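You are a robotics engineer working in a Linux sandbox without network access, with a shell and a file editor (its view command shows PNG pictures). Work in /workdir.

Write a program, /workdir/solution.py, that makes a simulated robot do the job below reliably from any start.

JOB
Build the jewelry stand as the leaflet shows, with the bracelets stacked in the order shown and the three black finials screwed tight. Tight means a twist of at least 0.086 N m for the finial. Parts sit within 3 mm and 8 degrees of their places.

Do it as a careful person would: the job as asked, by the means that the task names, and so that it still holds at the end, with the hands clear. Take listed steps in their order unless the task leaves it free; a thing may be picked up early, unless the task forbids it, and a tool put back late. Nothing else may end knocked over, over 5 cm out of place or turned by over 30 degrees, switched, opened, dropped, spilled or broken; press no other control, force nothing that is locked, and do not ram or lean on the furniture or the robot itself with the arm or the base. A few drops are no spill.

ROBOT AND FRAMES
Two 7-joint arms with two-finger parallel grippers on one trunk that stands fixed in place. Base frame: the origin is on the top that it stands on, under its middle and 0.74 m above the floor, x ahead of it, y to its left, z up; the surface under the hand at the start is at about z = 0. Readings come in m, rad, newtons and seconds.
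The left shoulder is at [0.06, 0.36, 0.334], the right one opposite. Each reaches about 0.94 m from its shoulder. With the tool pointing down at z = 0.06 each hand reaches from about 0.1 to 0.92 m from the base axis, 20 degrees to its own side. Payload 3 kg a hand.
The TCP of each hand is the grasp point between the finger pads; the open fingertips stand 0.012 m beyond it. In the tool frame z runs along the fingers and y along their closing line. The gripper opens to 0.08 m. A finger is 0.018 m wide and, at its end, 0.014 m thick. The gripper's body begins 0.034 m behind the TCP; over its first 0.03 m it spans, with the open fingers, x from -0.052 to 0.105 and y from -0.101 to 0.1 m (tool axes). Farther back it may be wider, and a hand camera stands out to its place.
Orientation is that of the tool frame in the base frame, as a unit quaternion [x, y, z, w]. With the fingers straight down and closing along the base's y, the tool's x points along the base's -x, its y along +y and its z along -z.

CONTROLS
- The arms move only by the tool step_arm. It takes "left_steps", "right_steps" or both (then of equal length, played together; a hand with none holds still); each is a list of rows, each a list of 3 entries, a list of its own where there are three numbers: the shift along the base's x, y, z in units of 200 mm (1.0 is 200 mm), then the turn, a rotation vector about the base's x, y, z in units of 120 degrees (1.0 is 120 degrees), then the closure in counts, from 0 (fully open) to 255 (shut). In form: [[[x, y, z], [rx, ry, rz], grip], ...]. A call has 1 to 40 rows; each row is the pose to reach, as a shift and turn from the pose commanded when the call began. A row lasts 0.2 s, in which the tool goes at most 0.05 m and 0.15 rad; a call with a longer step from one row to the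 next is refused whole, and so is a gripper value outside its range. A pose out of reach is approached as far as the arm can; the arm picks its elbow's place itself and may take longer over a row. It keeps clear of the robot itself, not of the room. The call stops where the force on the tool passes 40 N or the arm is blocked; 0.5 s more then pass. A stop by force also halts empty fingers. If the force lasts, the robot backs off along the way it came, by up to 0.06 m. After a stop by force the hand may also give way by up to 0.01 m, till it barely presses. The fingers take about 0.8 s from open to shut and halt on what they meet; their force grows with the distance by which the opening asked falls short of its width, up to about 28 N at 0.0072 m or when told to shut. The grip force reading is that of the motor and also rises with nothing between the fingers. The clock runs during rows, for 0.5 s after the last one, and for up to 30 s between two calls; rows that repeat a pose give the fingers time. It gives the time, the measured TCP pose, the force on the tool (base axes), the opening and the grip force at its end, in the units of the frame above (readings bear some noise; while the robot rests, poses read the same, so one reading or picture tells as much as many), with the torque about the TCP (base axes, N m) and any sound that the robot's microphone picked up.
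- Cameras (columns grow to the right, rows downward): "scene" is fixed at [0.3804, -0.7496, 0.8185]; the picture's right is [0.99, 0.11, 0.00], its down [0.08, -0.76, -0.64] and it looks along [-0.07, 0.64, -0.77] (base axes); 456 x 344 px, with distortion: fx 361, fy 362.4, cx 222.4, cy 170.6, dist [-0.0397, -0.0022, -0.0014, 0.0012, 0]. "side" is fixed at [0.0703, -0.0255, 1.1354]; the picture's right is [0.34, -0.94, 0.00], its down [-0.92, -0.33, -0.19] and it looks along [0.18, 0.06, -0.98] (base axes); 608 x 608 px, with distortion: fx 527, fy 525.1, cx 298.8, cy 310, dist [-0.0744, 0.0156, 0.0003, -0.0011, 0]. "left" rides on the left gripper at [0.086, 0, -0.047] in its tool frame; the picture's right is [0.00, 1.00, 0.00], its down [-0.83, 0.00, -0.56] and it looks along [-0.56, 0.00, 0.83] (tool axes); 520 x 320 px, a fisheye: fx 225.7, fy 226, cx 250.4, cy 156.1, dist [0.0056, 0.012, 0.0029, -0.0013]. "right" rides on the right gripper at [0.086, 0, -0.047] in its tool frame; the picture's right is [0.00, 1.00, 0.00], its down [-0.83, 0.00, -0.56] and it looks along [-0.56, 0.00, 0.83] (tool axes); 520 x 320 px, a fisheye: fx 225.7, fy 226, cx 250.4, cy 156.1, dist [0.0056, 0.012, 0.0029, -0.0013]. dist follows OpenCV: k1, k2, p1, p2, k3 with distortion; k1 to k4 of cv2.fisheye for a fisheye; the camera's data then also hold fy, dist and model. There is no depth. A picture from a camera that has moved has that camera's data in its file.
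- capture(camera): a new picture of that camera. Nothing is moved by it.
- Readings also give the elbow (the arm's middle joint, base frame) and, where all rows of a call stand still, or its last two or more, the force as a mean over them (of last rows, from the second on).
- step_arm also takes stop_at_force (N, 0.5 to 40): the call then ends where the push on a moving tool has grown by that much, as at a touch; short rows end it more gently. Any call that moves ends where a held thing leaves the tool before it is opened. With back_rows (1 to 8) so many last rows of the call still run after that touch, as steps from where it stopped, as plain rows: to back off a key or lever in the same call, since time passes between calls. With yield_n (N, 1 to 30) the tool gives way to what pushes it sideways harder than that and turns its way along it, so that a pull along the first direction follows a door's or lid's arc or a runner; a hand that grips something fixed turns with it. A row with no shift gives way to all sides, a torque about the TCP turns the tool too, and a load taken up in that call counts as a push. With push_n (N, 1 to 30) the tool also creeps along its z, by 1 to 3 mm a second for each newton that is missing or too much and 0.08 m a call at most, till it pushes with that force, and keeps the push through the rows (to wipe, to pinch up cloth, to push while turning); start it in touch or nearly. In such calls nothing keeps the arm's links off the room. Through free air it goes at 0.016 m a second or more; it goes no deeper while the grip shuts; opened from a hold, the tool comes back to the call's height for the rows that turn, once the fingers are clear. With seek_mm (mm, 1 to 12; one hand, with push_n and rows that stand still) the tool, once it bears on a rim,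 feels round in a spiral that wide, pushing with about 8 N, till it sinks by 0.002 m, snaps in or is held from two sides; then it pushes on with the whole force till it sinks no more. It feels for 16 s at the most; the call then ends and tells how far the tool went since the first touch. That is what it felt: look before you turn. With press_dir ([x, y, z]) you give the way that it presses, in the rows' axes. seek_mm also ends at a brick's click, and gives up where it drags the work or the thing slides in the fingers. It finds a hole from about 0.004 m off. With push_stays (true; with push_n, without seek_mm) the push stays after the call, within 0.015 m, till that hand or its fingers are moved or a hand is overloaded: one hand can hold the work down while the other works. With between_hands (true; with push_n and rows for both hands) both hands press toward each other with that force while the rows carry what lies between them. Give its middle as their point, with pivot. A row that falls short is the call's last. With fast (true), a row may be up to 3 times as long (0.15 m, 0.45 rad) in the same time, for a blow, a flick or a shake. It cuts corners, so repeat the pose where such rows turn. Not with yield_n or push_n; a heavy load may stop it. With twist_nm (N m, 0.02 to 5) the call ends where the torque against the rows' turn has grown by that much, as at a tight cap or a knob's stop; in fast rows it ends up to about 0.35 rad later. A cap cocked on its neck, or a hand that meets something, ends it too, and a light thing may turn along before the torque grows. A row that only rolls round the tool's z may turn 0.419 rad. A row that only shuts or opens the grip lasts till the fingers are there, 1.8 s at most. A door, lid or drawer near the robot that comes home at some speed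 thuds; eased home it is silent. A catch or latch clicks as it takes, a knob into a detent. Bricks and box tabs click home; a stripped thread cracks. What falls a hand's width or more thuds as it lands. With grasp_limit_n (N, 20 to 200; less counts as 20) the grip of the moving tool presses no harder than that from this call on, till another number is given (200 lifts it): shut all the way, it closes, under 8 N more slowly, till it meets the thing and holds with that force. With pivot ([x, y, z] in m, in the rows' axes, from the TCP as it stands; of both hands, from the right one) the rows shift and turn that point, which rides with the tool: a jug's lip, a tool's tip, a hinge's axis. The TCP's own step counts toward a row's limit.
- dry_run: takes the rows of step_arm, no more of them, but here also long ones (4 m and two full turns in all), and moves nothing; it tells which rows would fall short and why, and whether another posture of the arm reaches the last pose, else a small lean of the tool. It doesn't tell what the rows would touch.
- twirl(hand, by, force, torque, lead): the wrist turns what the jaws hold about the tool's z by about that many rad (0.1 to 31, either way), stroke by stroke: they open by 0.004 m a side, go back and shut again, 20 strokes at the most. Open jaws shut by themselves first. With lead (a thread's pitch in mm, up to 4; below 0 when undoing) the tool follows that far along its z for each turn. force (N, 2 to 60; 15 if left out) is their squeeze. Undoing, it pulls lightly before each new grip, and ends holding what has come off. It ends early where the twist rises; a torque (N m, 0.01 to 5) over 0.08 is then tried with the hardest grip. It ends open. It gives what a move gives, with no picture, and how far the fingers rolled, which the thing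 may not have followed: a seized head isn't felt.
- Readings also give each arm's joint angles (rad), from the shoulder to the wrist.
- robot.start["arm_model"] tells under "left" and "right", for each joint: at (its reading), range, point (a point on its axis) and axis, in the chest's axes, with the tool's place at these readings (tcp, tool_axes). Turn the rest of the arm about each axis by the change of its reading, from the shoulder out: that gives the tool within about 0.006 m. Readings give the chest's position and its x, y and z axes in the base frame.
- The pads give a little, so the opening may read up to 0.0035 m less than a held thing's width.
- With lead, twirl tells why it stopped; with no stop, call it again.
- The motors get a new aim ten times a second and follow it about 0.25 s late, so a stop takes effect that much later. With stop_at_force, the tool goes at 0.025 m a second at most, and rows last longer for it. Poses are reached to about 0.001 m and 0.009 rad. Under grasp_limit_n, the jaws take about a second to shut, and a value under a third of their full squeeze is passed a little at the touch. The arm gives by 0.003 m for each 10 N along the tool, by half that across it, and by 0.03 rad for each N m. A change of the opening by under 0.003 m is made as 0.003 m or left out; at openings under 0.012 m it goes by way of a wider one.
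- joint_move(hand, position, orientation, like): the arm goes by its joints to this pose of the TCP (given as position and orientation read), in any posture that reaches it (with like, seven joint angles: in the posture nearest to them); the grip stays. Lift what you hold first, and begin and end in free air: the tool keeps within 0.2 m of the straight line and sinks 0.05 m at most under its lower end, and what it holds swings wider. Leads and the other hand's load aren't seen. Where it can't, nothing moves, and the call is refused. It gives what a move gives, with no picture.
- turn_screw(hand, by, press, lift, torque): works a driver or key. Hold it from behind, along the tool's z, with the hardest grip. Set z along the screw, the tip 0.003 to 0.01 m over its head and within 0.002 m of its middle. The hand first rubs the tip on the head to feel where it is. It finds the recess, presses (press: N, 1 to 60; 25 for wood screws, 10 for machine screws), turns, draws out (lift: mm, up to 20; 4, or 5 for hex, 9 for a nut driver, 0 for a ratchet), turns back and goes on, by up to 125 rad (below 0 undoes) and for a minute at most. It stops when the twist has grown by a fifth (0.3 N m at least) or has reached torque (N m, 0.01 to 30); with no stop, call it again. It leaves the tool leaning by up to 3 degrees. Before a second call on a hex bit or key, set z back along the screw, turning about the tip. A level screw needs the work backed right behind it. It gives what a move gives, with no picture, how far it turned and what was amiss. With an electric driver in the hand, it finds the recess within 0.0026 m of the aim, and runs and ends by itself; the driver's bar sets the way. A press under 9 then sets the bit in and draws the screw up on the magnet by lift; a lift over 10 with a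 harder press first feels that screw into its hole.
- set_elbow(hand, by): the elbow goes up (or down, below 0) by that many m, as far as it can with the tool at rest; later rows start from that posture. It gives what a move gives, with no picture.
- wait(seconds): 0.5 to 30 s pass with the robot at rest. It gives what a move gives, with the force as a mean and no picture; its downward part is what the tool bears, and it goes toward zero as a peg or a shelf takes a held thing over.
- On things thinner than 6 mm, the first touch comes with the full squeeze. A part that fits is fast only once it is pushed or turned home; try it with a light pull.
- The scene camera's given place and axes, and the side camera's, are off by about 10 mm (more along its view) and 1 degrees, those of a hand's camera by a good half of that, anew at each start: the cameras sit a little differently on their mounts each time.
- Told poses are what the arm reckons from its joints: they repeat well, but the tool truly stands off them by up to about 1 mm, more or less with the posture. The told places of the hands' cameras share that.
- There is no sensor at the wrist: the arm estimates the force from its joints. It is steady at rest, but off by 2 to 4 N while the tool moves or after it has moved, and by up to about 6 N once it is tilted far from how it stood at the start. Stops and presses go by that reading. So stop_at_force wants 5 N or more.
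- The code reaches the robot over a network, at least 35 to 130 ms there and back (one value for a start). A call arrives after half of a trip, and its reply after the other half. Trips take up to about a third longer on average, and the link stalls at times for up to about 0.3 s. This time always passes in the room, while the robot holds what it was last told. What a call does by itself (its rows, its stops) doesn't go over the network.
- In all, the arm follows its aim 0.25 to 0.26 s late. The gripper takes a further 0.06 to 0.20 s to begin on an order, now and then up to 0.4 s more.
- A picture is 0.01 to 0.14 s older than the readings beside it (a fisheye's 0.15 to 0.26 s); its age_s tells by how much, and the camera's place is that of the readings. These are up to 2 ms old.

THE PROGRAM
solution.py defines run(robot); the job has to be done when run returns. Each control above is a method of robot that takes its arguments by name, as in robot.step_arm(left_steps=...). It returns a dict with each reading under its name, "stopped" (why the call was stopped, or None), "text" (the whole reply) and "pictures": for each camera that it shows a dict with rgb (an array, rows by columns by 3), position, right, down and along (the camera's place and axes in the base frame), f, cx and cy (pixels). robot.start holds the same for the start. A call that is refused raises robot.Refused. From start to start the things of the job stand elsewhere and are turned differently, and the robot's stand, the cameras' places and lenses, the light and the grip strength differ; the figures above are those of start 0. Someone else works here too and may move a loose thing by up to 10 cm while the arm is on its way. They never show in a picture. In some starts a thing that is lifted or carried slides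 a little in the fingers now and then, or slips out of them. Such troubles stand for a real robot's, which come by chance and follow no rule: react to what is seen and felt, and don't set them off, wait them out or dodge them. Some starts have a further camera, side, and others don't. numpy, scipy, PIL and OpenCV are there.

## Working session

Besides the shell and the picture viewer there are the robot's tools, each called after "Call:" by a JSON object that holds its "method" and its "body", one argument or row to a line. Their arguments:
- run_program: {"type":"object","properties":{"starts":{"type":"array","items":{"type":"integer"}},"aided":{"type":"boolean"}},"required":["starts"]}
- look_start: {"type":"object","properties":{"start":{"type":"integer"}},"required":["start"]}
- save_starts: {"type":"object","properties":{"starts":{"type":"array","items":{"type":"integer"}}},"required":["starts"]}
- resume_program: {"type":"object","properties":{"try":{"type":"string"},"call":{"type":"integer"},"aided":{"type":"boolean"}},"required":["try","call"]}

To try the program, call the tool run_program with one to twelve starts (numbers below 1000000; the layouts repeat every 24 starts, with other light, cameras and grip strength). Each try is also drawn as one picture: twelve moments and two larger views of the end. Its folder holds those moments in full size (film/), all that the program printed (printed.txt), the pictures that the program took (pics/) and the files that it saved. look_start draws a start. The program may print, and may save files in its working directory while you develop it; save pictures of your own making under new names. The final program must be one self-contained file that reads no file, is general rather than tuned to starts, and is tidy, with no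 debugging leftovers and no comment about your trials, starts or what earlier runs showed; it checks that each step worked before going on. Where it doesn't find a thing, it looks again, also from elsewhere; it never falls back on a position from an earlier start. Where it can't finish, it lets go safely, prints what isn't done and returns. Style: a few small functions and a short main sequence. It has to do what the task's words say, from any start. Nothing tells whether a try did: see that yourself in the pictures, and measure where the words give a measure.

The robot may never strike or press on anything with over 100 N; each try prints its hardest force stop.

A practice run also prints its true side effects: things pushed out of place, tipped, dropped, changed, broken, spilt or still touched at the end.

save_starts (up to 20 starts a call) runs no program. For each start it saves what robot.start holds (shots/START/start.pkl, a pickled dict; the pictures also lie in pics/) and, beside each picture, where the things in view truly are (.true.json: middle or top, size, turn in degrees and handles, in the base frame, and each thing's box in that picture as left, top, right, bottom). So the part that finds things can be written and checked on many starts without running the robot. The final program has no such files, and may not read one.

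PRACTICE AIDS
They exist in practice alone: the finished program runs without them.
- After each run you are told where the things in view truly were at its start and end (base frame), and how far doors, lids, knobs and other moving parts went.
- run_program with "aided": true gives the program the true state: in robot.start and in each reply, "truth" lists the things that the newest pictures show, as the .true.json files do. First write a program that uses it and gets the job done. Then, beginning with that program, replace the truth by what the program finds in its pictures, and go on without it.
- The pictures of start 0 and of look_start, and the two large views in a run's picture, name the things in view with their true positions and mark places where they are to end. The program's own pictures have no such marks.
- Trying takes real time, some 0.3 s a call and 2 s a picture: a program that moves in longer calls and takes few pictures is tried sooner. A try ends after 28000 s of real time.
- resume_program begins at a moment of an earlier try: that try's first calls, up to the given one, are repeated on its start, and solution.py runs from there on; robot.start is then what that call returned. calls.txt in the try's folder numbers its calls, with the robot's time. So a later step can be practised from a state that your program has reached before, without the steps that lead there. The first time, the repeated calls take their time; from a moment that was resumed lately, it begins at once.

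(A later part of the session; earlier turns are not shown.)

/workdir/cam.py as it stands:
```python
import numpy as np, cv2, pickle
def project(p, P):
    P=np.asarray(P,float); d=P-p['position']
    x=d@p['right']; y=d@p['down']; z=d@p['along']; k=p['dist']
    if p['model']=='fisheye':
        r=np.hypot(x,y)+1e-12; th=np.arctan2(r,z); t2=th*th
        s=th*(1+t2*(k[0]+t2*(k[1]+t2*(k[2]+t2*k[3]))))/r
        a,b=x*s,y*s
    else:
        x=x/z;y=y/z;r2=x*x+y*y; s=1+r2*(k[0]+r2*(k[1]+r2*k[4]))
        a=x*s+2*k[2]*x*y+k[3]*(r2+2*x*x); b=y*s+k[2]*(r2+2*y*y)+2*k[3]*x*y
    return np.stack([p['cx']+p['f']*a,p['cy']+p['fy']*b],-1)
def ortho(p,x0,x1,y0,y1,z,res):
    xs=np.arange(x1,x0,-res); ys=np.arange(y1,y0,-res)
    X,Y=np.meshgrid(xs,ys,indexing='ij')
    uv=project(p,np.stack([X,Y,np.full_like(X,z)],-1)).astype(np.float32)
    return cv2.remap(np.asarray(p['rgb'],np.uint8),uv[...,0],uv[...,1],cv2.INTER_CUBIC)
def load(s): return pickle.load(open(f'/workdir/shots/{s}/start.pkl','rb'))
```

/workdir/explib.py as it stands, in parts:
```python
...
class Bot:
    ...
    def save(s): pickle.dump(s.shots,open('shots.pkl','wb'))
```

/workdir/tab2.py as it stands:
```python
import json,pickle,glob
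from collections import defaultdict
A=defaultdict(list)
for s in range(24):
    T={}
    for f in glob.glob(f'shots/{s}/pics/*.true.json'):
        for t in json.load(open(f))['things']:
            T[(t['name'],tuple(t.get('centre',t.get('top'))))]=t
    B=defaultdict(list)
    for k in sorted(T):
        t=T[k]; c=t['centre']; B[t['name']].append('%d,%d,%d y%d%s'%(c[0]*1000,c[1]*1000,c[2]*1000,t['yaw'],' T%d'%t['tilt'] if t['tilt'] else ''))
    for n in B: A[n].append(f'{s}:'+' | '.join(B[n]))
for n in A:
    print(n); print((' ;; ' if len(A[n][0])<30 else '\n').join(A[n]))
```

Call:
{"method": "run_program", "body": {
  "starts": [0],
  "aided": true
}}

```text
start 0: the program ran to its end; ended at 58 s after 57 calls; force stops 0; side effects: none; picture: runs/003_start0/film.png
truly, at the start (base frame, m): marble base middle [0.346, -0.05, 0.026], turned -90.0 degrees; bracelet column middle [0.404, -0.26, 0.042], turned -34.0 degrees; resin bracelet middle [0.218, -0.394, 0.014], turned 129.0 degrees; resin bracelet middle [0.198, -0.276, 0.012], turned 176.0 degrees; resin bracelet middle [0.479, -0.406, 0.014], turned -68.0 degrees; ring cone middle [0.399, 0.16, 0.035], turned -177.0 degrees; ring cone middle [0.447, -0.054, 0.035], turned 84.0 degrees; earring cup middle [0.464, -0.125, 0.015], turned -90.0 degrees; tall brass post middle [0.441, 0.205, 0.111], turned -90.0 degrees; necklace bar middle [0.306, 0.36, 0.01], turned 42.0 degrees; medium brass post middle [0.441, 0.26, 0.091], turned -90.0 degrees; necklace bar middle [0.384, 0.299, 0.015], turned -84.0 degrees; short brass post middle [0.441, 0.15, 0.071], turned -90.0 degrees; necklace bar middle [0.197, -0.013, 0.013], turned 62.0 degrees; finial middle [0.213, 0.393, 0.012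], turned 94.0 degrees; finial middle [0.209, 0.218, 0.016], turned -105.0 degrees
truly, at the end (base frame, m): marble base middle [0.346, -0.05, 0.026], turned -90.0 degrees; bracelet column middle [0.405, -0.263, 0.042], turned -31.0 degrees; resin bracelet middle [0.218, -0.394, 0.014], turned 129.0 degrees; resin bracelet middle [0.198, -0.276, 0.012], turned 176.0 degrees; resin bracelet middle [0.479, -0.406, 0.014], turned -68.0 degrees; ring cone middle [0.399, 0.16, 0.035], turned -177.0 degrees; ring cone middle [0.447, -0.054, 0.035], turned 84.0 degrees; earring cup middle [0.464, -0.125, 0.015], turned -90.0 degrees; tall brass post middle [0.441, 0.205, 0.111], turned -90.0 degrees; necklace bar middle [0.306, 0.36, 0.01], turned 42.0 degrees; medium brass post middle [0.441, 0.26, 0.091], turned -90.0 degrees; necklace bar middle [0.384, 0.299, 0.015], turned -83.0 degrees; short brass post middle [0.441, 0.15, 0.071], turned -90.0 degrees; necklace bar middle [0.197, -0.013, 0.013], turned 62.0 degrees; finial middle [0.213, 0.393, 0.012], turned 94.0 degrees; finial middle [0.209, 0.218, 0.016], turned -105.0 degrees
-1.3] w 0.0799 q [-0.531, -1.41, 0.922, 2.78, 0.906, 1.635, -1.817] 1.0s []
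{'stopped': None, 'text': 'every row is in reach', 'every row is in reach': '', 'truth': [{'name': 'marble base', 'centre': [0.346, -0.05, 0.026], 'size': [0.276, 0.14, 0.04], 'yaw': -90.0, 'tilt': 0, 'foot_top_z': [0.006, 0.046]}, {'name': 'bracelet column', 'centre': [0.405, -0.263, 0.042], 'size': [0.054, 0.054, 0.072], 'yaw': -31.0, 'tilt': 0, 'foot_top_z': [0.006, 0.078]}, {'name': 'resin bracelet', 'centre': [0.218, -0.394, 0.014], 'size': [0.077, 0.077, 0.016], 'yaw': 129.0, 'tilt': 0, 'foot_top_z': [0.006, 0.022]}, {'name': 'resin bracelet', 'centre': [0.198, -0.276, 0.012], 'size': [0.077, 0.077, 0.016], 'yaw': 176.0, 'tilt': 6, 'foot_top_z': [0.0, 0.025]}, {'name': 'resin bracelet', 'centre': [0.479, -0.406, 0.014], 'size': [0.077, 0.077, 0.016], 'yaw': -68.0, 'tilt': 0, 'foot_top_z': [0.006, 0.022]}, {'name': 'ring cone', 'centre': [0.399, 0.16, 0.035], 'size': [0.028, 0.028, 0.058], 'yaw': -177.0, 'tilt': 0, 'foot_top_z': [0.006, 0.064]}, {'name': 'ring cone', 'centre': [0.447, -0.054, 0.035], 'size': [0.028, 0.028, 0.058], 'yaw': 84.0, 'tilt': 0, 'foot_top_z': [0.006, 0.064]}, {'name': 'earring cup', 'centre': [0.464, -0.125, 0.015], 'size': [0.054, 0.054, 0.018], 'yaw': -90.0, 'tilt': 0, 'foot_top_z': [0.006, 0.024]}, {'name': 'tall brass post', 'centre': [0.441, 0.205, 0.111], 'size': [0.012, 0.012, 0.209], 'yaw': -90.0, 'tilt': 0, 'foot_top_z': [0.006, 0.215]}, {'name': 'necklace bar', 'centre': [0.306, 0.36, 0.01], 'size': [0.112, 0.018, 0.018], 'yaw': 42.0, 'tilt': 90, 'foot_top_z': [-0.004, 0.024]}, {'name': 'medium brass post', 'centre': [0.441, 0.26, 0.091], 'size': [0.012, 0.012, 0.169], 'yaw': -90.0, 'tilt': 0, 'foot_top_z': [0.006, 0.175]}, {'name': 'necklace bar', 'centre': [0.384, 0.299, 0.015], 'size': [0.112, 0.018, 0.018], 'yaw': -83.0, 'tilt':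 0, 'foot_top_z': [0.006, 0.024]}, {'name': 'short brass post', 'centre': [0.441, 0.15, 0.071], 'size': [0.012, 0.012, 0.129], 'yaw': -90.0, 'tilt': 0, 'foot_top_z': [0.006, 0.135]}, {'name': 'necklace bar', 'centre': [0.197, -0.013, 0.013], 'size': [0.112, 0.018, 0.018], 'yaw': 62.0, 'tilt': 7, 'foot_top_z': [0.0, 0.026]}, {'name': 'finial', 'centre': [0.213, 0.393, 0.012], 'size': [0.024, 0.024, 0.023], 'yaw': 94.0, 'tilt': 0, 'foot_top_z': [0.0, 0.023]}, {'name': 'finial', 'centre': [0.209, 0.218, 0.016], 'size': [0.024, 0.024, 0.023], 'yaw': -105.0, 'tilt': 28, 'foot_top_z': [-0.002, 0.033]}], 'pictures': {}}
```

```bash
cd /workdir; ls runs/003_start0 runs/003_start0/*/ | head -80; cut -c1-260 runs/003_start0/printed.txt; head -5 runs/003_start0/calls.txt | cut -c1-200
```

```text
runs/003_start0:
calls.txt
film
film.png
pics
printed.txt
shots.pkl
solution.py

runs/003_start0/film/:
00_0s.png
01_6s.png
02_11s.png
03_18s.png
04_25s.png
05_31s.png
06_31s.png
07_37s.png
08_42s.png
09_49s.png
10_55s.png
11_58s.png

runs/003_start0/pics/:
000_left.json
000_left.png
000_right.json
000_right.png
000_scene.json
000_scene.png
000_side.json
000_side.png
006_right.json
006_right.png
008_right.json
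008_right.png
010_right.json
010_right.png
013_right.json
013_right.png
015_right.json
015_right.png
018_right.json
018_right.png
020_right.json
020_right.png
022_right.json
022_right.png
025_right.json
025_right.png
027_right.json
027_right.png
031_right.json
031_right.png
033_right.json
033_right.png
035_right.json
035_right.png
038_right.json
038_right.png
041_left.json
041_left.png
044_left.json
044_left.png
046_left.json
046_left.png
048_left.json
048_left.png
051_left.json
051_left.png
053_left.json
053_left.png
055_left.json
055_left.png
057_left.json
057_left.png
059_left.json
059_left.png
061_left.json
061_left.png
left go [0.5324 0.3032 0.36  ] err mm [ 0.4 -0.1 -0.2] [0. 0. 0.] None F [1.1, -0.9, -0.3] w 0.0799 q [0.086, -0.236, 0.033, 2.258, 0.009, 1.119, 0.113] 0.6s []
right go [ 0.562  -0.1566  0.36  ] err mm [-0.3  0.5  0.7] [-0.   -0.11  0.  ] None F [0.2, 1.4, 0.8] w 0.0799 q [0.283, -0.04, 0.101, 2.042, 0.003, 1.138, 0.384] 0.6s []
time_s: 2.5
left_position: [0.5327, 0.3032, 0.3597]
left_orientation: [0.0, 1.0, 0.0, 0.0]
left_ft_force: [1.1, -1.0, -0.4]
left_wrist_torque: [0.12, 0.05, -0.03]
left_gripper_width: 0.0799
left_grip_force: 0.0
left_joint angles: [0.086, -0.236, 0.033, 2.258, 0.009, 1.119, 0.113]
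left_elbow: [0.0659, 0.3572, 0.6611]
right_position: [0.5617, -0.1561, 0.3607]
right_orientation: [0.001, 1.0, 0.0, 0.001]
right_ft_force: [0.2, 1.4, 0.8]
right_wrist_torque: [-0.03, 0.01, 0.03]
right_gripper_width: 0.0799
right_grip_force: 0.0
right_joint angles: [0.283, -0.04, 0.101, 2.042, 0.003, 1.138, 0.384]
right_elbow: [0.1242, -0.3329, 0.6529]
right joints allow a turn about the tool's z of: [1.571, -4.014]
chest position: [-0.0, -0.0, 0.3341]
chest axes: [[1.0, 0.0, 0.0], [0.0, 1.0, 0.0], [0.0, 0.0, 1.0]]
left go [0.35 0.45 0.36] err mm [-0.6 -0.6  0.4] [-0.11 -0.11  0.  ] None F [0.3, 0.7, -1.1] w 0.0799 q [-0.091, -0.836, -0.178, 2.71, -0.138, 1.26, -0.169] 1.0s []
right go [ 0.38 -0.2   0.33] err mm [-0.5 -0.3  0. ] [ 0.11 -0.11 -0.11] None F [0.1, 0.7, 0.4] w 0.0799 q [0.328, -0.604, 0.126, 2.651, 0.08, 1.089, 0.394] 0.9s []
{'stopped': None, 'text': 'taken', 'taken': '', 'truth': [{'name': 'marble base', 'centre': [0.346, -0.05, 0.026], 'size': [0.276, 0.14, 0.04], 'yaw': -90.0, 'tilt': 0, 'foot_top_z': [0.006, 0.046]}, {'name': 'bracelet column', 'centre': [0.404, -0.26, 0.042],
right go [ 0.39   -0.05    0.2369] err mm [ 0.  -1.1  0.7] [-0.11  0.19  0.03] None F [1.3, 1.0, 1.6] w 0.0799 q [0.417, 0.124, 0.202, 2.152, 0.314, 1.381, 0.483] 1.0s []
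right go [ 0.2915 -0.05    0.1838] err mm [ 1.2  1.1 -1.5] [0.   0.   0.11] None F [-0.4, 0.6, 0.5] w 0.0799 q [0.541, -0.223, 0.414, 2.747, 0.157, 0.606, 0.813] 1.1s []
right go [ 0.369  -0.05    0.1152] err mm [-0.1 -0.6  0.4] [0.13 0.15 0.09] None F [-1.4, 0.6, 0.7] w 0.0799 q [0.433, 0.208, 0.283, 2.419, 0.241, 0.805, 0.524] 0.6s []
right go [ 0.3433 -0.0453  0.1452] err mm [-0.6  0.8  0.2] [-0.17 -0.07 -0.64] None F [0.5, 0.7, -1.1] w 0.0799 q [0.524, -0.016, 0.307, 2.672, 0.384, 0.461, 1.545] 1.1s []
right go [ 0.3422 -0.0538  0.1452] err mm [ 0.3 -0.4 -0.4] [ 0.09 -0.01  0.46] None F [0.3, 1.1, 0.6] w 0.0799 q [0.504, 0.035, 0.318, 2.555, -0.007, 0.726, 0.035] 1.7s []
right go [ 0.346  -0.1045  0.1838] err mm [-0.1 -0.4  0.8] [ 0.08 -0.24  0.16] None F [-0.4, 0.7, 0.4] w 0.0799 q [0.534, -0.234, 0.209, 2.766, 0.082, 0.602, -0.904] 1.0s []
right go [ 0.3643 -0.0683  0.1908] err mm [-0.2  0.9 -0.5] [-0.39  0.1  -0.23] None F [0.0, 0.1, -0.2] w 0.0799 q [0.564, -0.127, 0.246, 2.628, -0.241, 0.661, -1.351] 0.9s []
right go [ 0.4286 -0.05    0.2251] err mm [-0.4 -0.4 -0.2] [0.23 0.23 0.11] None F [1.1, 0.6, 0.2] w 0.0799 q [0.588, -0.044, 0.11, 2.426, 0.014, 0.761, -2.456] 1.2s []
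right go [ 0.346  -0.006   0.2369] err mm [ 0.1 -0.5  0.7] [-0.38 -0.18 -0.03] None F [0.8, 1.4, 1.0] w 0.0799 q [0.714, 0.15, 0.314, 2.117, -0.342, 1.424, -0.387] 1.4s []
right go [ 0.35 -0.1   0.2 ] err mm [ 0.1 -0.1 -0.7] [ 0.34 -0.34 -0.11] None F [-0.2, 0.2, -1.4] w 0.0799 q [0.588, -0.255, 0.152, 2.742, 0.063, 0.646, 0.688] 1.3s []
right go [ 0.4142 -0.05    0.084 ] err mm [-0.1  0.5 -0.1] [-0.34  0.46  0.  ] None F [-0.3, 0.5, 0.7] w 0.0799 q [0.569, 0.272, 0.136, 2.485, -0.096, 0.396, 0.789] 0.7s []
right go [ 0.3342 -0.06    0.074 ] err mm [-0.2 -0.4  0.7] [-0.11 -0.46  0.  ] None F [0.9, 1.2, 0.4] w 0.0799 q [0.656, 0.18, 0.15, 2.698, -0.131, 0.264, 0.929] 0.5s []
right go [ 0.3342 -0.14    0.074 ] err mm [ 0.1 -0.2 -0.4] [ 0.57 -0.23  0.11] None F [0.6, 1.6, -0.1] w 0.0799 q [0.513, 0.086, 0.147, 2.869, -0.047, 0.18, 0.705] 0.5s []
right go [ 0.4282 -0.26    0.104 ] err mm [ 0.  -0.7  0.2] [0.   0.34 0.23] None F [1.0, 1.0, 0.1] w 0.0799 q [0.274, 0.028, -0.009, 2.78, 0.003, 0.34, 0.255] 1.3s []
right go [ 0.35 -0.3   0.3 ] err mm [-0.3  1.3 -0.2] [-0.34 -0.11 -0.11] None F [-0.8, 0.5, 0.0] w 0.0799 q [0.255, -0.803, -0.044, 2.857, -0.042, 1.087, 0.248] 0.8s []
left go [0.3437 0.3    0.2929] err mm [-0.2  0.6  0.2] [ 0.11 -0.03 -0.03] None F [1.8, -1.0, 0.1] w 0.0799 q [0.084, -0.361, 0.061, 2.522, 0.094, 1.571, 0.106] 0.8s []
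left go [0.4596 0.205  0.2522] err mm [-0.2 -0.3 -0.5] [-0.11  0.34 -0.23] None F [-0.1, 1.5, -1.0] w 0.0799 q [0.148, -0.248, 0.222, 2.562, 0.079, 0.827, 0.305] 0.8s []
left go [0.449  0.205  0.2458] err mm [0.5 0.7 0.6] [-0.23 -0.27  0.41] None F [1.0, 1.1, 0.8] w 0.0799 q [-0.054, -0.428, 0.482, 2.915, -0.192, 0.126, 0.63] 0.7s []
left go [0.4407 0.2053 0.2554] err mm [-0.1 -0.8 -0.1] [-0.23 -0.26 -0.41] None F [1.8, 1.0, -2.0] w 0.0799 q [0.67, -0.445, -0.34, 2.84, 0.023, 0.403, -0.476] 0.8s []
left go [0.2515 0.36   0.1698] err mm [ 79.1 -64.   35.2] [ -3.11  -7.72 -18.55] None F [0.5, 0.4, -0.4] w 0.0799 q [-0.731, -1.494, 1.196, 3.033, 1.325, 1.48, -0.963] 1.7s []
left go [0.3222 0.342  0.054 ] err mm [  8.  -45.1 147.8] [-6.08 -5.67 28.67] None F [0.1, 0.0, -0.5] w 0.0799 q [-0.75, -1.527, 1.22, 3.033, 1.351, 1.513, -0.988] 0.4s []
left go [0.3313 0.3319 0.043 ] err mm [ -0.7 -29.8 135.6] [-14.87 -19.41  24.44] None F [1.3, -0.4, 0.4] w 0.0799 q [-0.771, -1.412, 1.293, 3.014, 1.349, 1.424, -1.065] 0.4s []
left go [0.213  0.3688 0.056 ] err mm [111.2 -63.  116.5] [-3.92 -1.88 62.9 ] None F [0.6, -0.6, 0.1] w 0.0799 q [-0.773, -1.497, 1.339, 3.035, 1.401, 1.499, -1.147] 0.4s []
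left go [0.209  0.1938 0.06  ] err mm [115.2 112.  112.4] [-3.92 -1.88 63.01] None F [0.7, -0.5, 0.0] w 0.0799 q [-0.775, -1.497, 1.339, 3.033, 1.4, 1.499, -1.147] 0.4s []
left go [ 0.2084 -0.0191  0.0735] err mm [115.8 324.9  99. ] [-2.28 -3.45  1.04] None F [0.6, -0.5, 0.1] w 0.0799 q [-0.775, -1.497, 1.339, 3.033, 1.4, 1.499, -1.147] 0.4s []
left go [ 0.1909 -0.0244  0.0735] err mm [133.3 330.2  98.9] [-4.51 -0.92 91.  ] None F [0.7, -0.5, 0.1] w 0.0799 q [-0.775, -1.497, 1.339, 3.033, 1.4, 1.499, -1.147] 0.5s []
left go [0.3 0.2 0.3] err mm [ 0.2 -0.1  0.5] [-0.    0.16 -0.16] None F [0.8, 1.2, -1.3] w 0.0799 q [-0.531, -1.41, 0.922, 2.78, 0.906, 1.635, -1.817] 1.0s []
{'stopped': None, 'text': 'every row is in reach', 'every row is in reach': '', 'truth': [{'name': 'marble base', 'centre': [0.346, -0.05, 0.026], 'size': [0.276, 0.14, 0.04], 'yaw': -90.0, 'tilt': 0, 'foot_top_z': [0.006, 0.046]}, {'name': 'bracelet column', 
1 1.3 s step_arm
2 2.5 s step_arm
3 4.5 s step_arm
4 6.2 s step_arm
5 6.3 s capture
```

```bash
cd /workdir; cat > mont.py <<'E'
import sys,pickle,numpy as np,cv2
from PIL import Image
def mont(ims,out,cols=3,scale=1,labels=None,rot=False):
    L=[]
    for i,im in enumerate(ims):
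        im=np.asarray(im,np.uint8)
        if rot: im=im[::-1,::-1]
        im=cv2.resize(im,None,fx=scale,fy=scale,interpolation=cv2.INTER_CUBIC if scale>=1 else cv2.INTER_AREA)
        cv2.putText(im,str(labels[i] if labels else i),(3,16),0,0.55,(0,255,255),2); L.append(im)
    h=max(a.shape[0] for a in L); w=max(a.shape[1] for a in L)
    W=np.zeros((h*((len(L)+cols-1)//cols),w*cols,3),np.uint8)
    for i,a in enumerate(L): W[h*(i//cols):h*(i//cols)+a.shape[0],w*(i%cols):w*(i%cols)+a.shape[1]]=a
    Image.fromarray(W).save(out)
E
python3 -c "
from mont import *
S=pickle.load(open('runs/003_start0/shots.pkl','rb'))
mont([s['rgb'] for s in S[:12]],'v/a.png',3,1.2,rot=True)
mont([s['rgb'] for s in S[12:18]],'v/b.png',2,1.8,rot=True)
"
```

```text
(no output)
```

View /workdir/v/a.png

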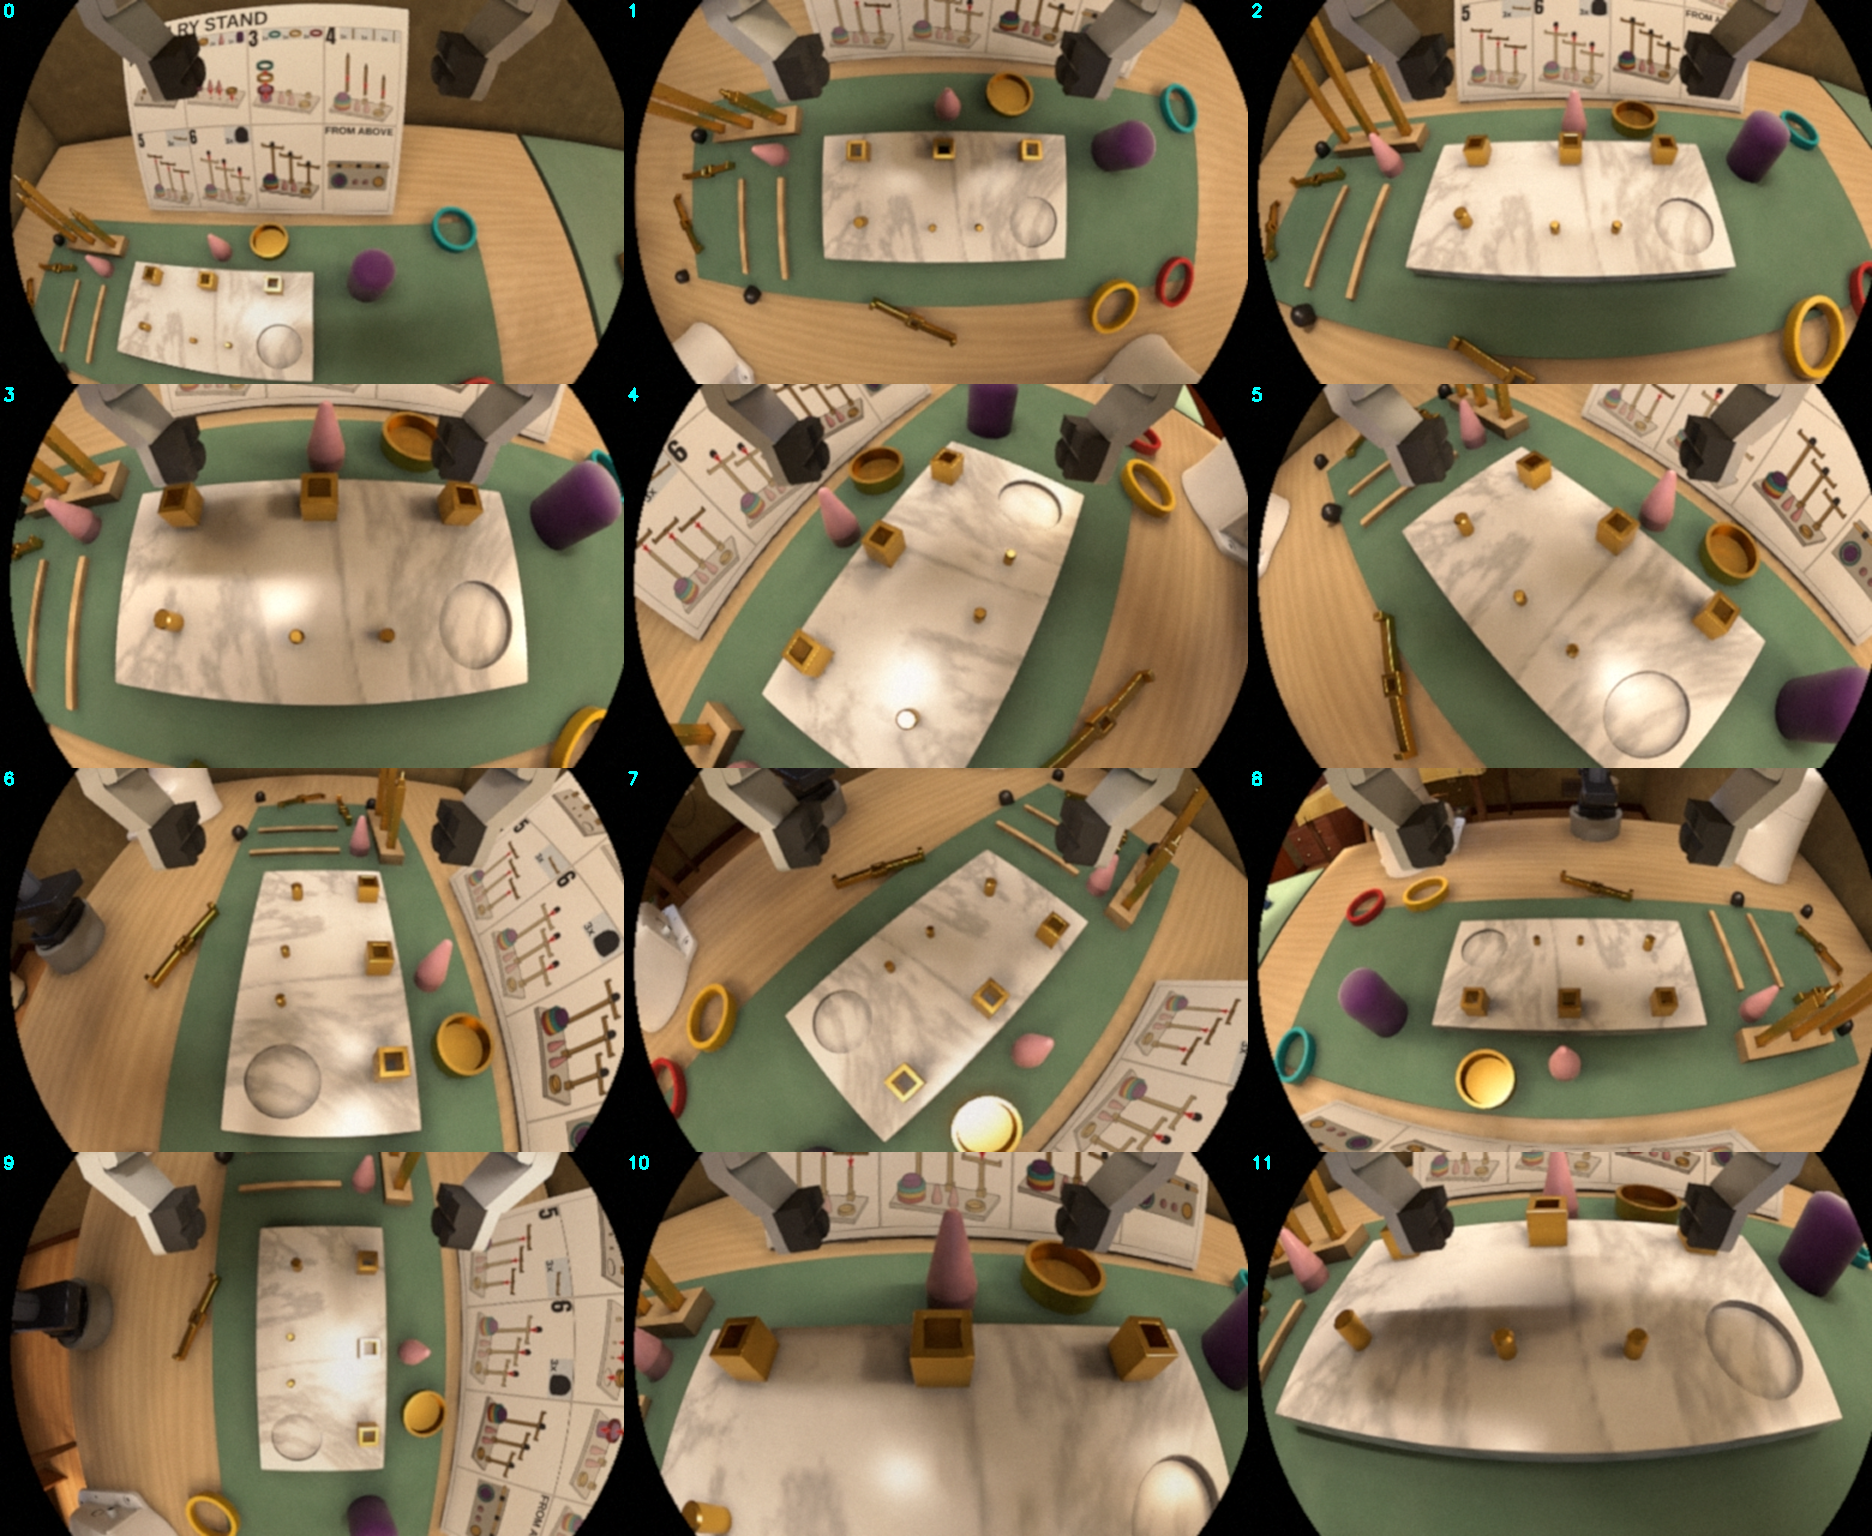

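View /workdir/v/b.png

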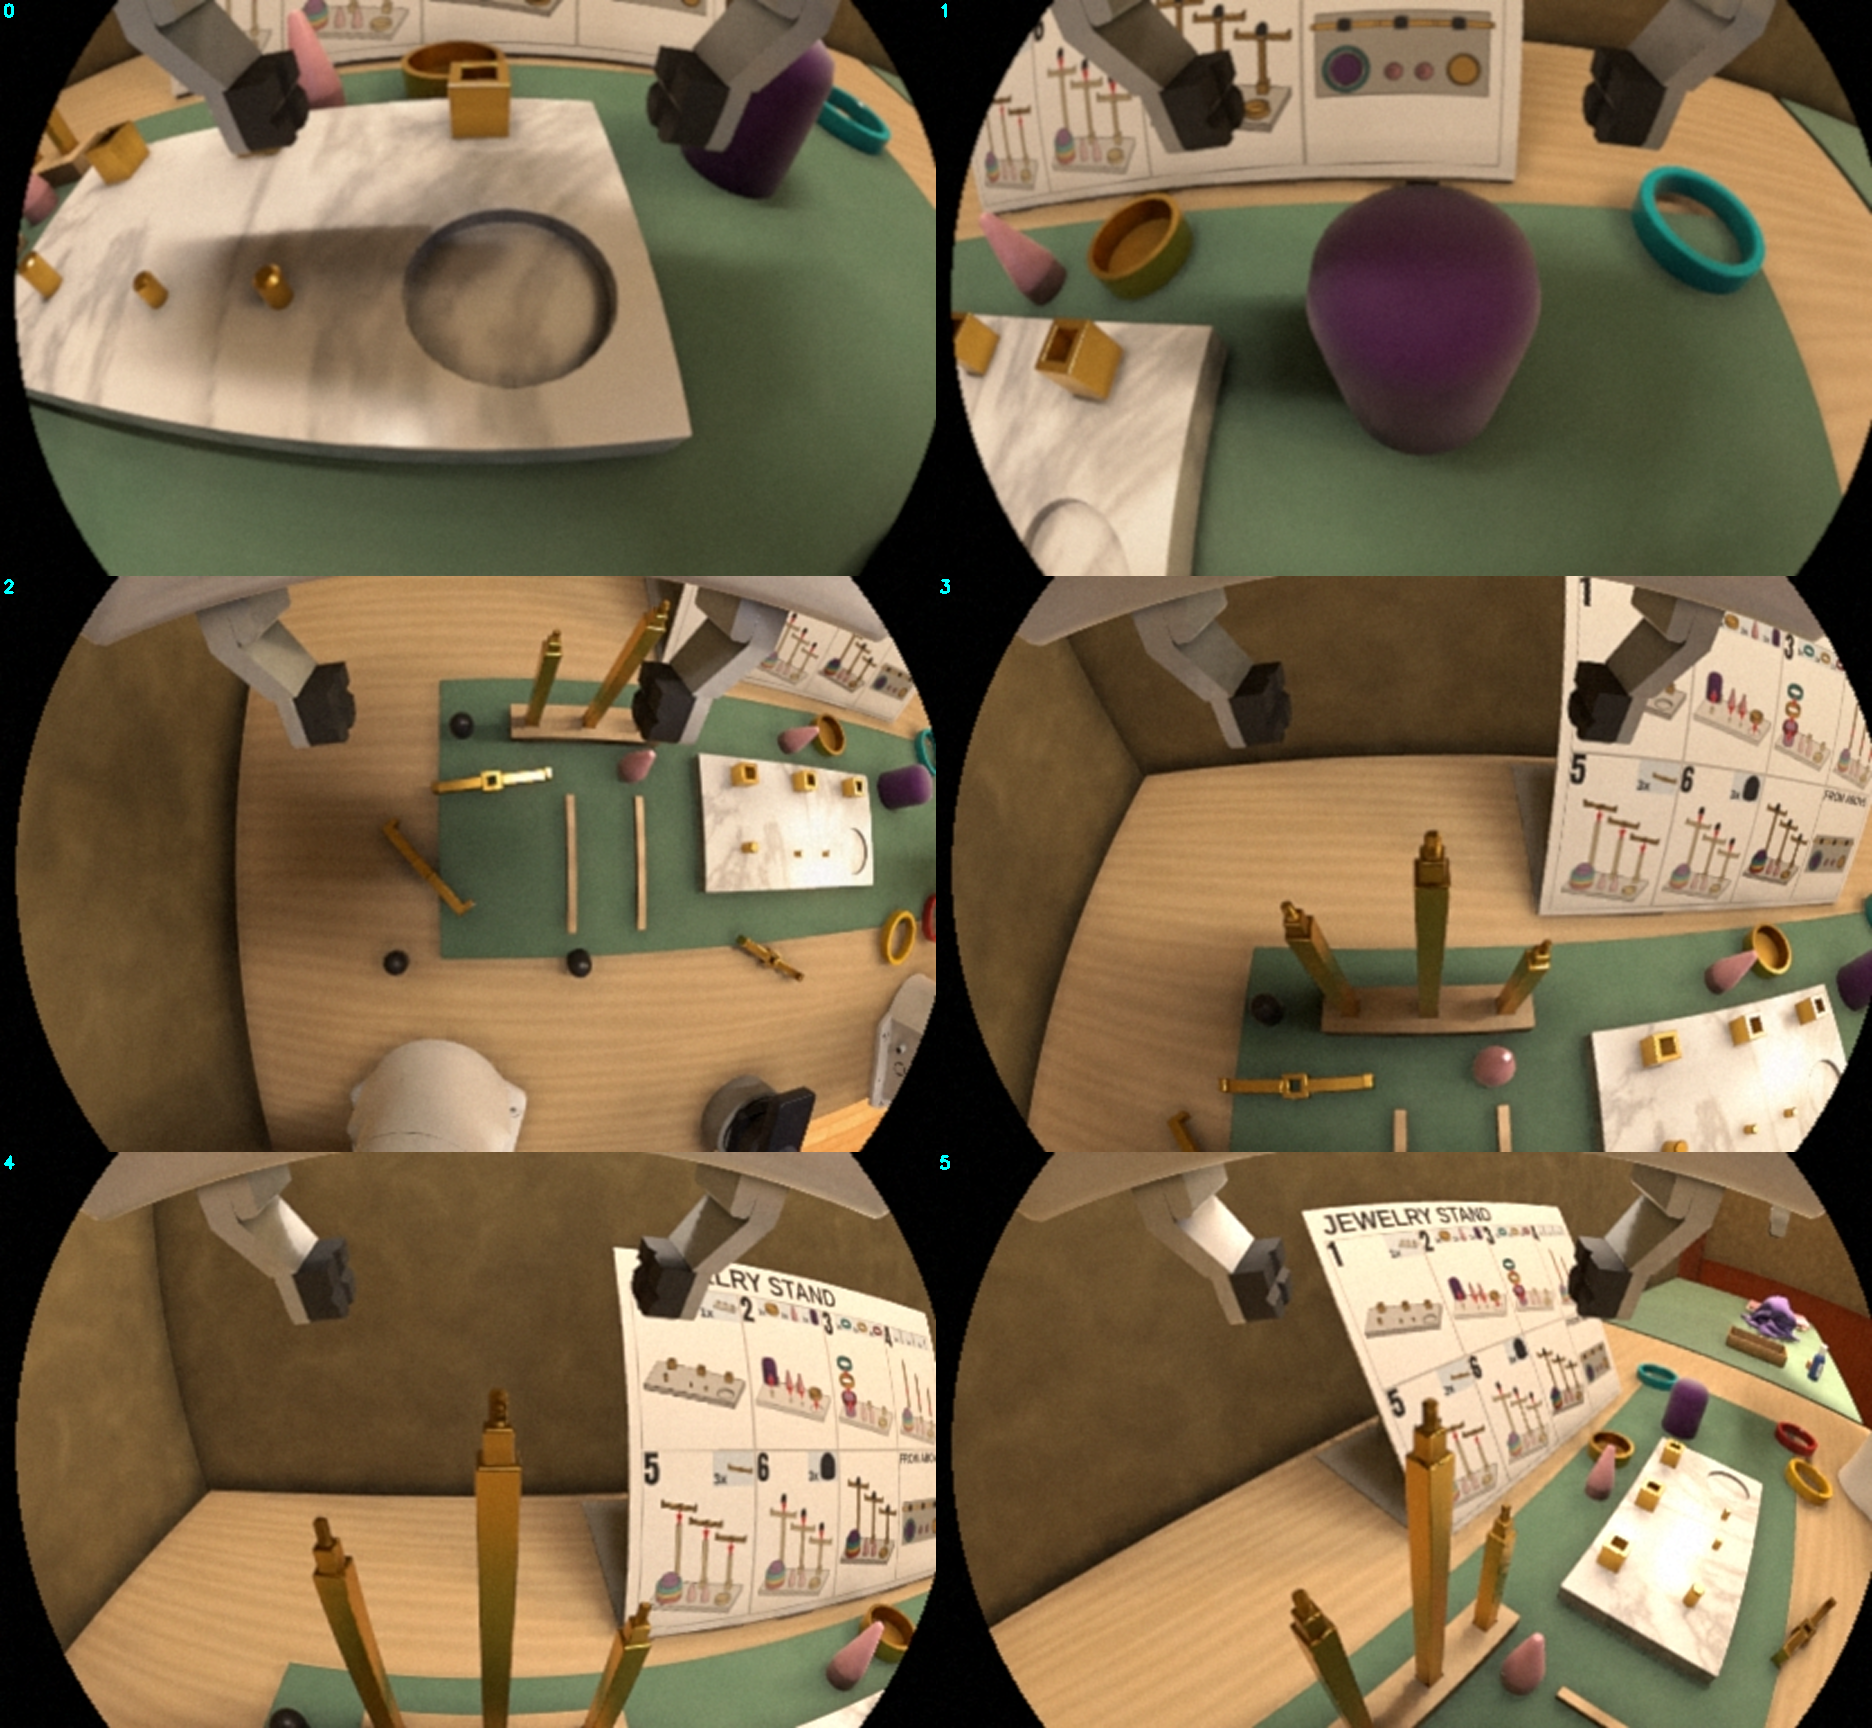

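```bash
cd /workdir
cat > vis0.py <<'E'
import numpy as np, cv2
from scipy.spatial import ConvexHull
from scipy.spatial.transform import Rotation as Rot
from cam import project
class Solid:
    def __init__(s,V,step=0.002):
        V=np.asarray(V,float); h=ConvexHull(V); eq=h.equations; s.V=V
        s.planes=eq[np.unique(eq.round(6),axis=0,return_index=True)[1]]
        rows=[]
        for i,nb in enumerate(h.neighbors):
            for k,j in enumerate(nb):
                if j>i and eq[i,:3]@eq[j,:3]<0.99999:
                    a,b=np.delete(h.simplices[i],k); n=max(1,int(np.linalg.norm(V[a]-V[b])/step))
                    for t in (np.arange(n)+.5)/n: rows.append([a,b,t,*eq[i,:3],*eq[j,:3]])
        r=np.array(rows); s.a=r[:,0].astype(int); s.b=r[:,1].astype(int); s.t=r[:,2:3]; s.n1=r[:,3:6]; s.n2=r[:,6:9]
        s.P=s.pts(V); d=V[s.b]-V[s.a]; s.T=d/np.linalg.norm(d,axis=1)[:,None]; s.sharp=(s.n1*s.n2).sum(1)<0.6
    def pts(s,V): return V[s.a]*(1-s.t)+V[s.b]*s.t
    def hides(s,c,P):
        n=s.planes[:,:3]; num=-(n@c+s.planes[:,3]+1e-4); den=(P-c)@n.T
        with np.errstate(all='ignore'): t=num/den
        return np.maximum(np.where(den<0,t,-9).max(1),0)<np.minimum(np.where(den>0,t,9).min(1),1)
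def box(c,s): return np.array(c)+np.array([[i,j,k] for i in(-.5,.5) for j in(-.5,.5) for k in(-.5,.5)])*np.array(s)
def rev(prof,x=0,y=0,n=32):
    a=np.arange(n)*2*np.pi/n
    return np.concatenate([np.c_[x+r*np.cos(a),y+r*np.sin(a),np.full(n,z)] for r,z in prof])
def search(img,uv,nrm,R):
    s=np.arange(-R-1,R+1.01,0.5); tan=nrm[:,::-1]*[1,-1]; acc=0
    for k in(-1,0,1):
        q=(uv[:,None]+s[None,:,None]*nrm[:,None]+k*tan[:,None]).astype(np.float32)
        acc=acc+cv2.remap(img,q[...,0],q[...,1],cv2.INTER_CUBIC)/3
    g=np.linalg.norm(acc[:,2:]-acc[:,:-2],axis=2); s=s[1:-1]
    pk=(g[:,1:-1]>=g[:,2:])&(g[:,1:-1]>=g[:,:-2])
    sc=g[:,1:-1]*pk*np.exp(-.5*(s[1:-1]/(0.7*R))**2); i=sc.argmax(1)+1; r=np.arange(len(g))
    a,b,c=g[r,i-1],g[r,i],g[r,i+1]
    return s[i]+0.25*np.clip((a-c)/(a-2*b+c-1e-9),-1,1), b*(sc.max(1)>0)
def adj(p,x):
    M=np.c_[p['right'],p['down'],p['along']]; q=dict(p); q['position']=p['position']+M@x[:3]
    M=M@Rot.from_rotvec(x[3:6]).as_matrix(); q['right'],q['down'],q['along']=M.T; return q
def pose(x): return Rot.from_rotvec(x[3:6]).as_matrix(),x[:3]
def bundle(S,x,build,camf,free,masks=None,Rs=(12,8,5,3,2,2,2),step=0.002,gamma=1,crease=True,draw=None,extra=None,nohide=()):
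    """build(x,i)-> list of vertex arrays (world) ; camf(x,i)-> camera"""
    x=np.array(x,float); imgs=[cv2.GaussianBlur(255*(np.float32(p['rgb'])/255)**gamma,(0,0),0.6) for p in S]
    for R in Rs:
        obs=[]
        for i,p in enumerate(S):
            sol=[Solid(V,step) for V in build(x,i)]
            c=camf(x,i); e=c['position']; sel=[]
            for s in sol:
                f1=((e-s.P)*s.n1).sum(1)>0; f2=((e-s.P)*s.n2).sum(1)>0
                ok=(f1!=f2)|(f1&f2&s.sharp&crease)
                for k,o in enumerate(sol):
                    if o is not s and k not in nohide: ok[ok]&=~o.hides(e,s.P[ok])
                sel.append(ok)
            P=np.concatenate([s.P[k] for s,k in zip(sol,sel)]); T=np.concatenate([s.T[k] for s,k in zip(sol,sel)])
            uv=project(c,P); t=project(c,P+1e-4*T)-uv; n=t[:,::-1]*[1,-1]/np.linalg.norm(t,axis=1)[:,None]
            d,g=search(imgs[i],uv,n,R); H,W=imgs[i].shape[:2]
            w=np.clip((g-2)/8,0,1)*((uv>3)&(uv<[W-4,H-4])).all(1)*(np.hypot(*(uv-[p['cx'],p['cy']]).T)<245)
            if masks is not None: w=w*masks[i][np.clip(uv[:,1].astype(int),0,H-1),np.clip(uv[:,0].astype(int),0,W-1)]
            obs.append((sol,sel,uv+n*d[:,None],n,w))
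        def res(x):
            return np.concatenate([((project(camf(x,i),np.concatenate([s.pts(V)[k] for s,k,V in zip(sol,sel,build(x,i))]))-q)*n).sum(1) for i,(sol,sel,q,n,w) in enumerate(obs)])
        w0=np.concatenate([o[4] for o in obs]); r=res(x); J=np.stack([(res(x+1e-6*np.eye(len(x))[k])-r)/1e-6 for k in free],1); dx=np.zeros(len(free))
        for it in range(8):
            w=w0/(1+((r+J@dx)/(0.2*R))**2); A=(J.T*w)@J+np.eye(len(free))*1e3; dx=-np.linalg.solve(A,(J.T*w)@r)
        x[free]+=dx; r=r+J@dx
    print('median res',np.median(abs(r[w0>0.5])).round(3),'n',(w0>.5).sum())
    if draw:
        L=[]
        for i,(sol,sel,q,n,w) in enumerate(obs):
            k=draw; im=cv2.resize(np.uint8(S[i]['rgb']),None,fx=k,fy=k,interpolation=cv2.INTER_CUBIC)
            uv=project(camf(x,i),np.concatenate([s.pts(V)[m] for s,m,V in zip(sol,sel,build(x,i))]))
            for u in ((uv+.5)*k-.5).round().astype(int): cv2.circle(im,tuple(map(int,u)),1,(0,0,255),-1)
            L.append((im,uv))
        return x,L
    return x
E
cat > fitbase.py <<'E'
from vis0 import *
from mont import *
np.set_printoptions(precision=2,suppress=True,linewidth=170)
S=pickle.load(open('runs/003_start0/shots.pkl','rb'))[:13]
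m=np.ones((320,520)); m[232:,60:175]=0; m[232:,335:470]=0
# base frame: u = long side (world -y), v = world x
x0=np.r_[np.zeros(6), .346,-.05,-np.pi/2, .276,.14,.022, -.092,0,.092,.048,.021,.046,.0135, -.088,-.03,.005,.04, -.012,-.034,.036,.003,.034, .098,-.03,.0285]
def build(x,i,full=True):
    L,W,z,s1,s2,s3,sv,sw,sz,si,pu,pv,pr,pz,c1,cv,c2,cr,cz,ru,rv,rr=x[9:]
    V=[box([0,0,(z+.006)/2],[L,W,z-.006])]
    if full:
        V+=[box([s,sv,(z+sz)/2],[sw,sw,sz-z]) for s in(s1,s2,s3)]+[box([s,sv,sz],[si,si,2e-5]) for s in(s1,s2,s3)]
        V+=[rev([(pr,z),(pr,pz)],pu,pv,16)]+[rev([(cr,z),(cr,cz)],c,cv,16) for c in(c1,c2)]+[rev([(rr,z),(rr,z+2e-5)],ru,rv,48)]
    R=Rot.from_rotvec([0,0,x[8]]).as_matrix(); return [v@R.T+[x[6],x[7],0] for v in V]
camf=lambda x,i: adj(S[i],x)
if __name__=='__main__':
    x=bundle(S,x0,lambda x,i:build(x,i,False),camf,list(range(6)),[m]*13,Rs=(20,14,10,6,4),step=0.004,crease=False); print(x[:9]*1000)
    x=bundle(S,x,build,camf,list(range(12,31)),[m]*13,Rs=(6,5,4,3,3)); 
    fr=list(range(9))+list(range(11,31))
    for g in(2.2,1):
        x,L=bundle(S,x,build,camf,fr,[m]*13,Rs=(3,3,2,2,2,1.5),gamma=g,draw=3); print(x*1000)
    np.save('xbase.npy',x)
    mont([L[i][0] for i in(3,10,12,5)],'v/a.png',2,0.62,rot=True)
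E
time python3 fitbase.py
```

```text
median res 0.444 n 2382
[   -1.8     -2.      17.05    -7.35     2.18     2.5    346.     -50.   -1570.8 ]
median res 0.488 n 11495
median res 0.256 n 10499
[   -1.68    -0.17    15.23    -5.77     1.47     2.49   346.87   -49.64 -1569.09   276.     140.      23.86   -90.25     0.22    90.28    48.1     21.05    45.64
    13.19   -88.35   -26.28     6.19    40.69   -12.16   -32.14    36.06     4.12    33.58    98.22   -28.08    28.25]
median res 0.261 n 10925
[   -1.73    -0.13    15.74    -5.48     1.53     2.33   346.85   -49.63 -1568.75   276.     140.      23.93   -90.03     0.22    90.19    48.06    20.67    45.45
    12.62   -88.17   -26.14     5.89    40.34   -12.02   -32.03    36.08     3.92    33.2     97.99   -28.05    28.04]
real	0m8.922s
user	0m10.677s
sys	0m0.287s
```

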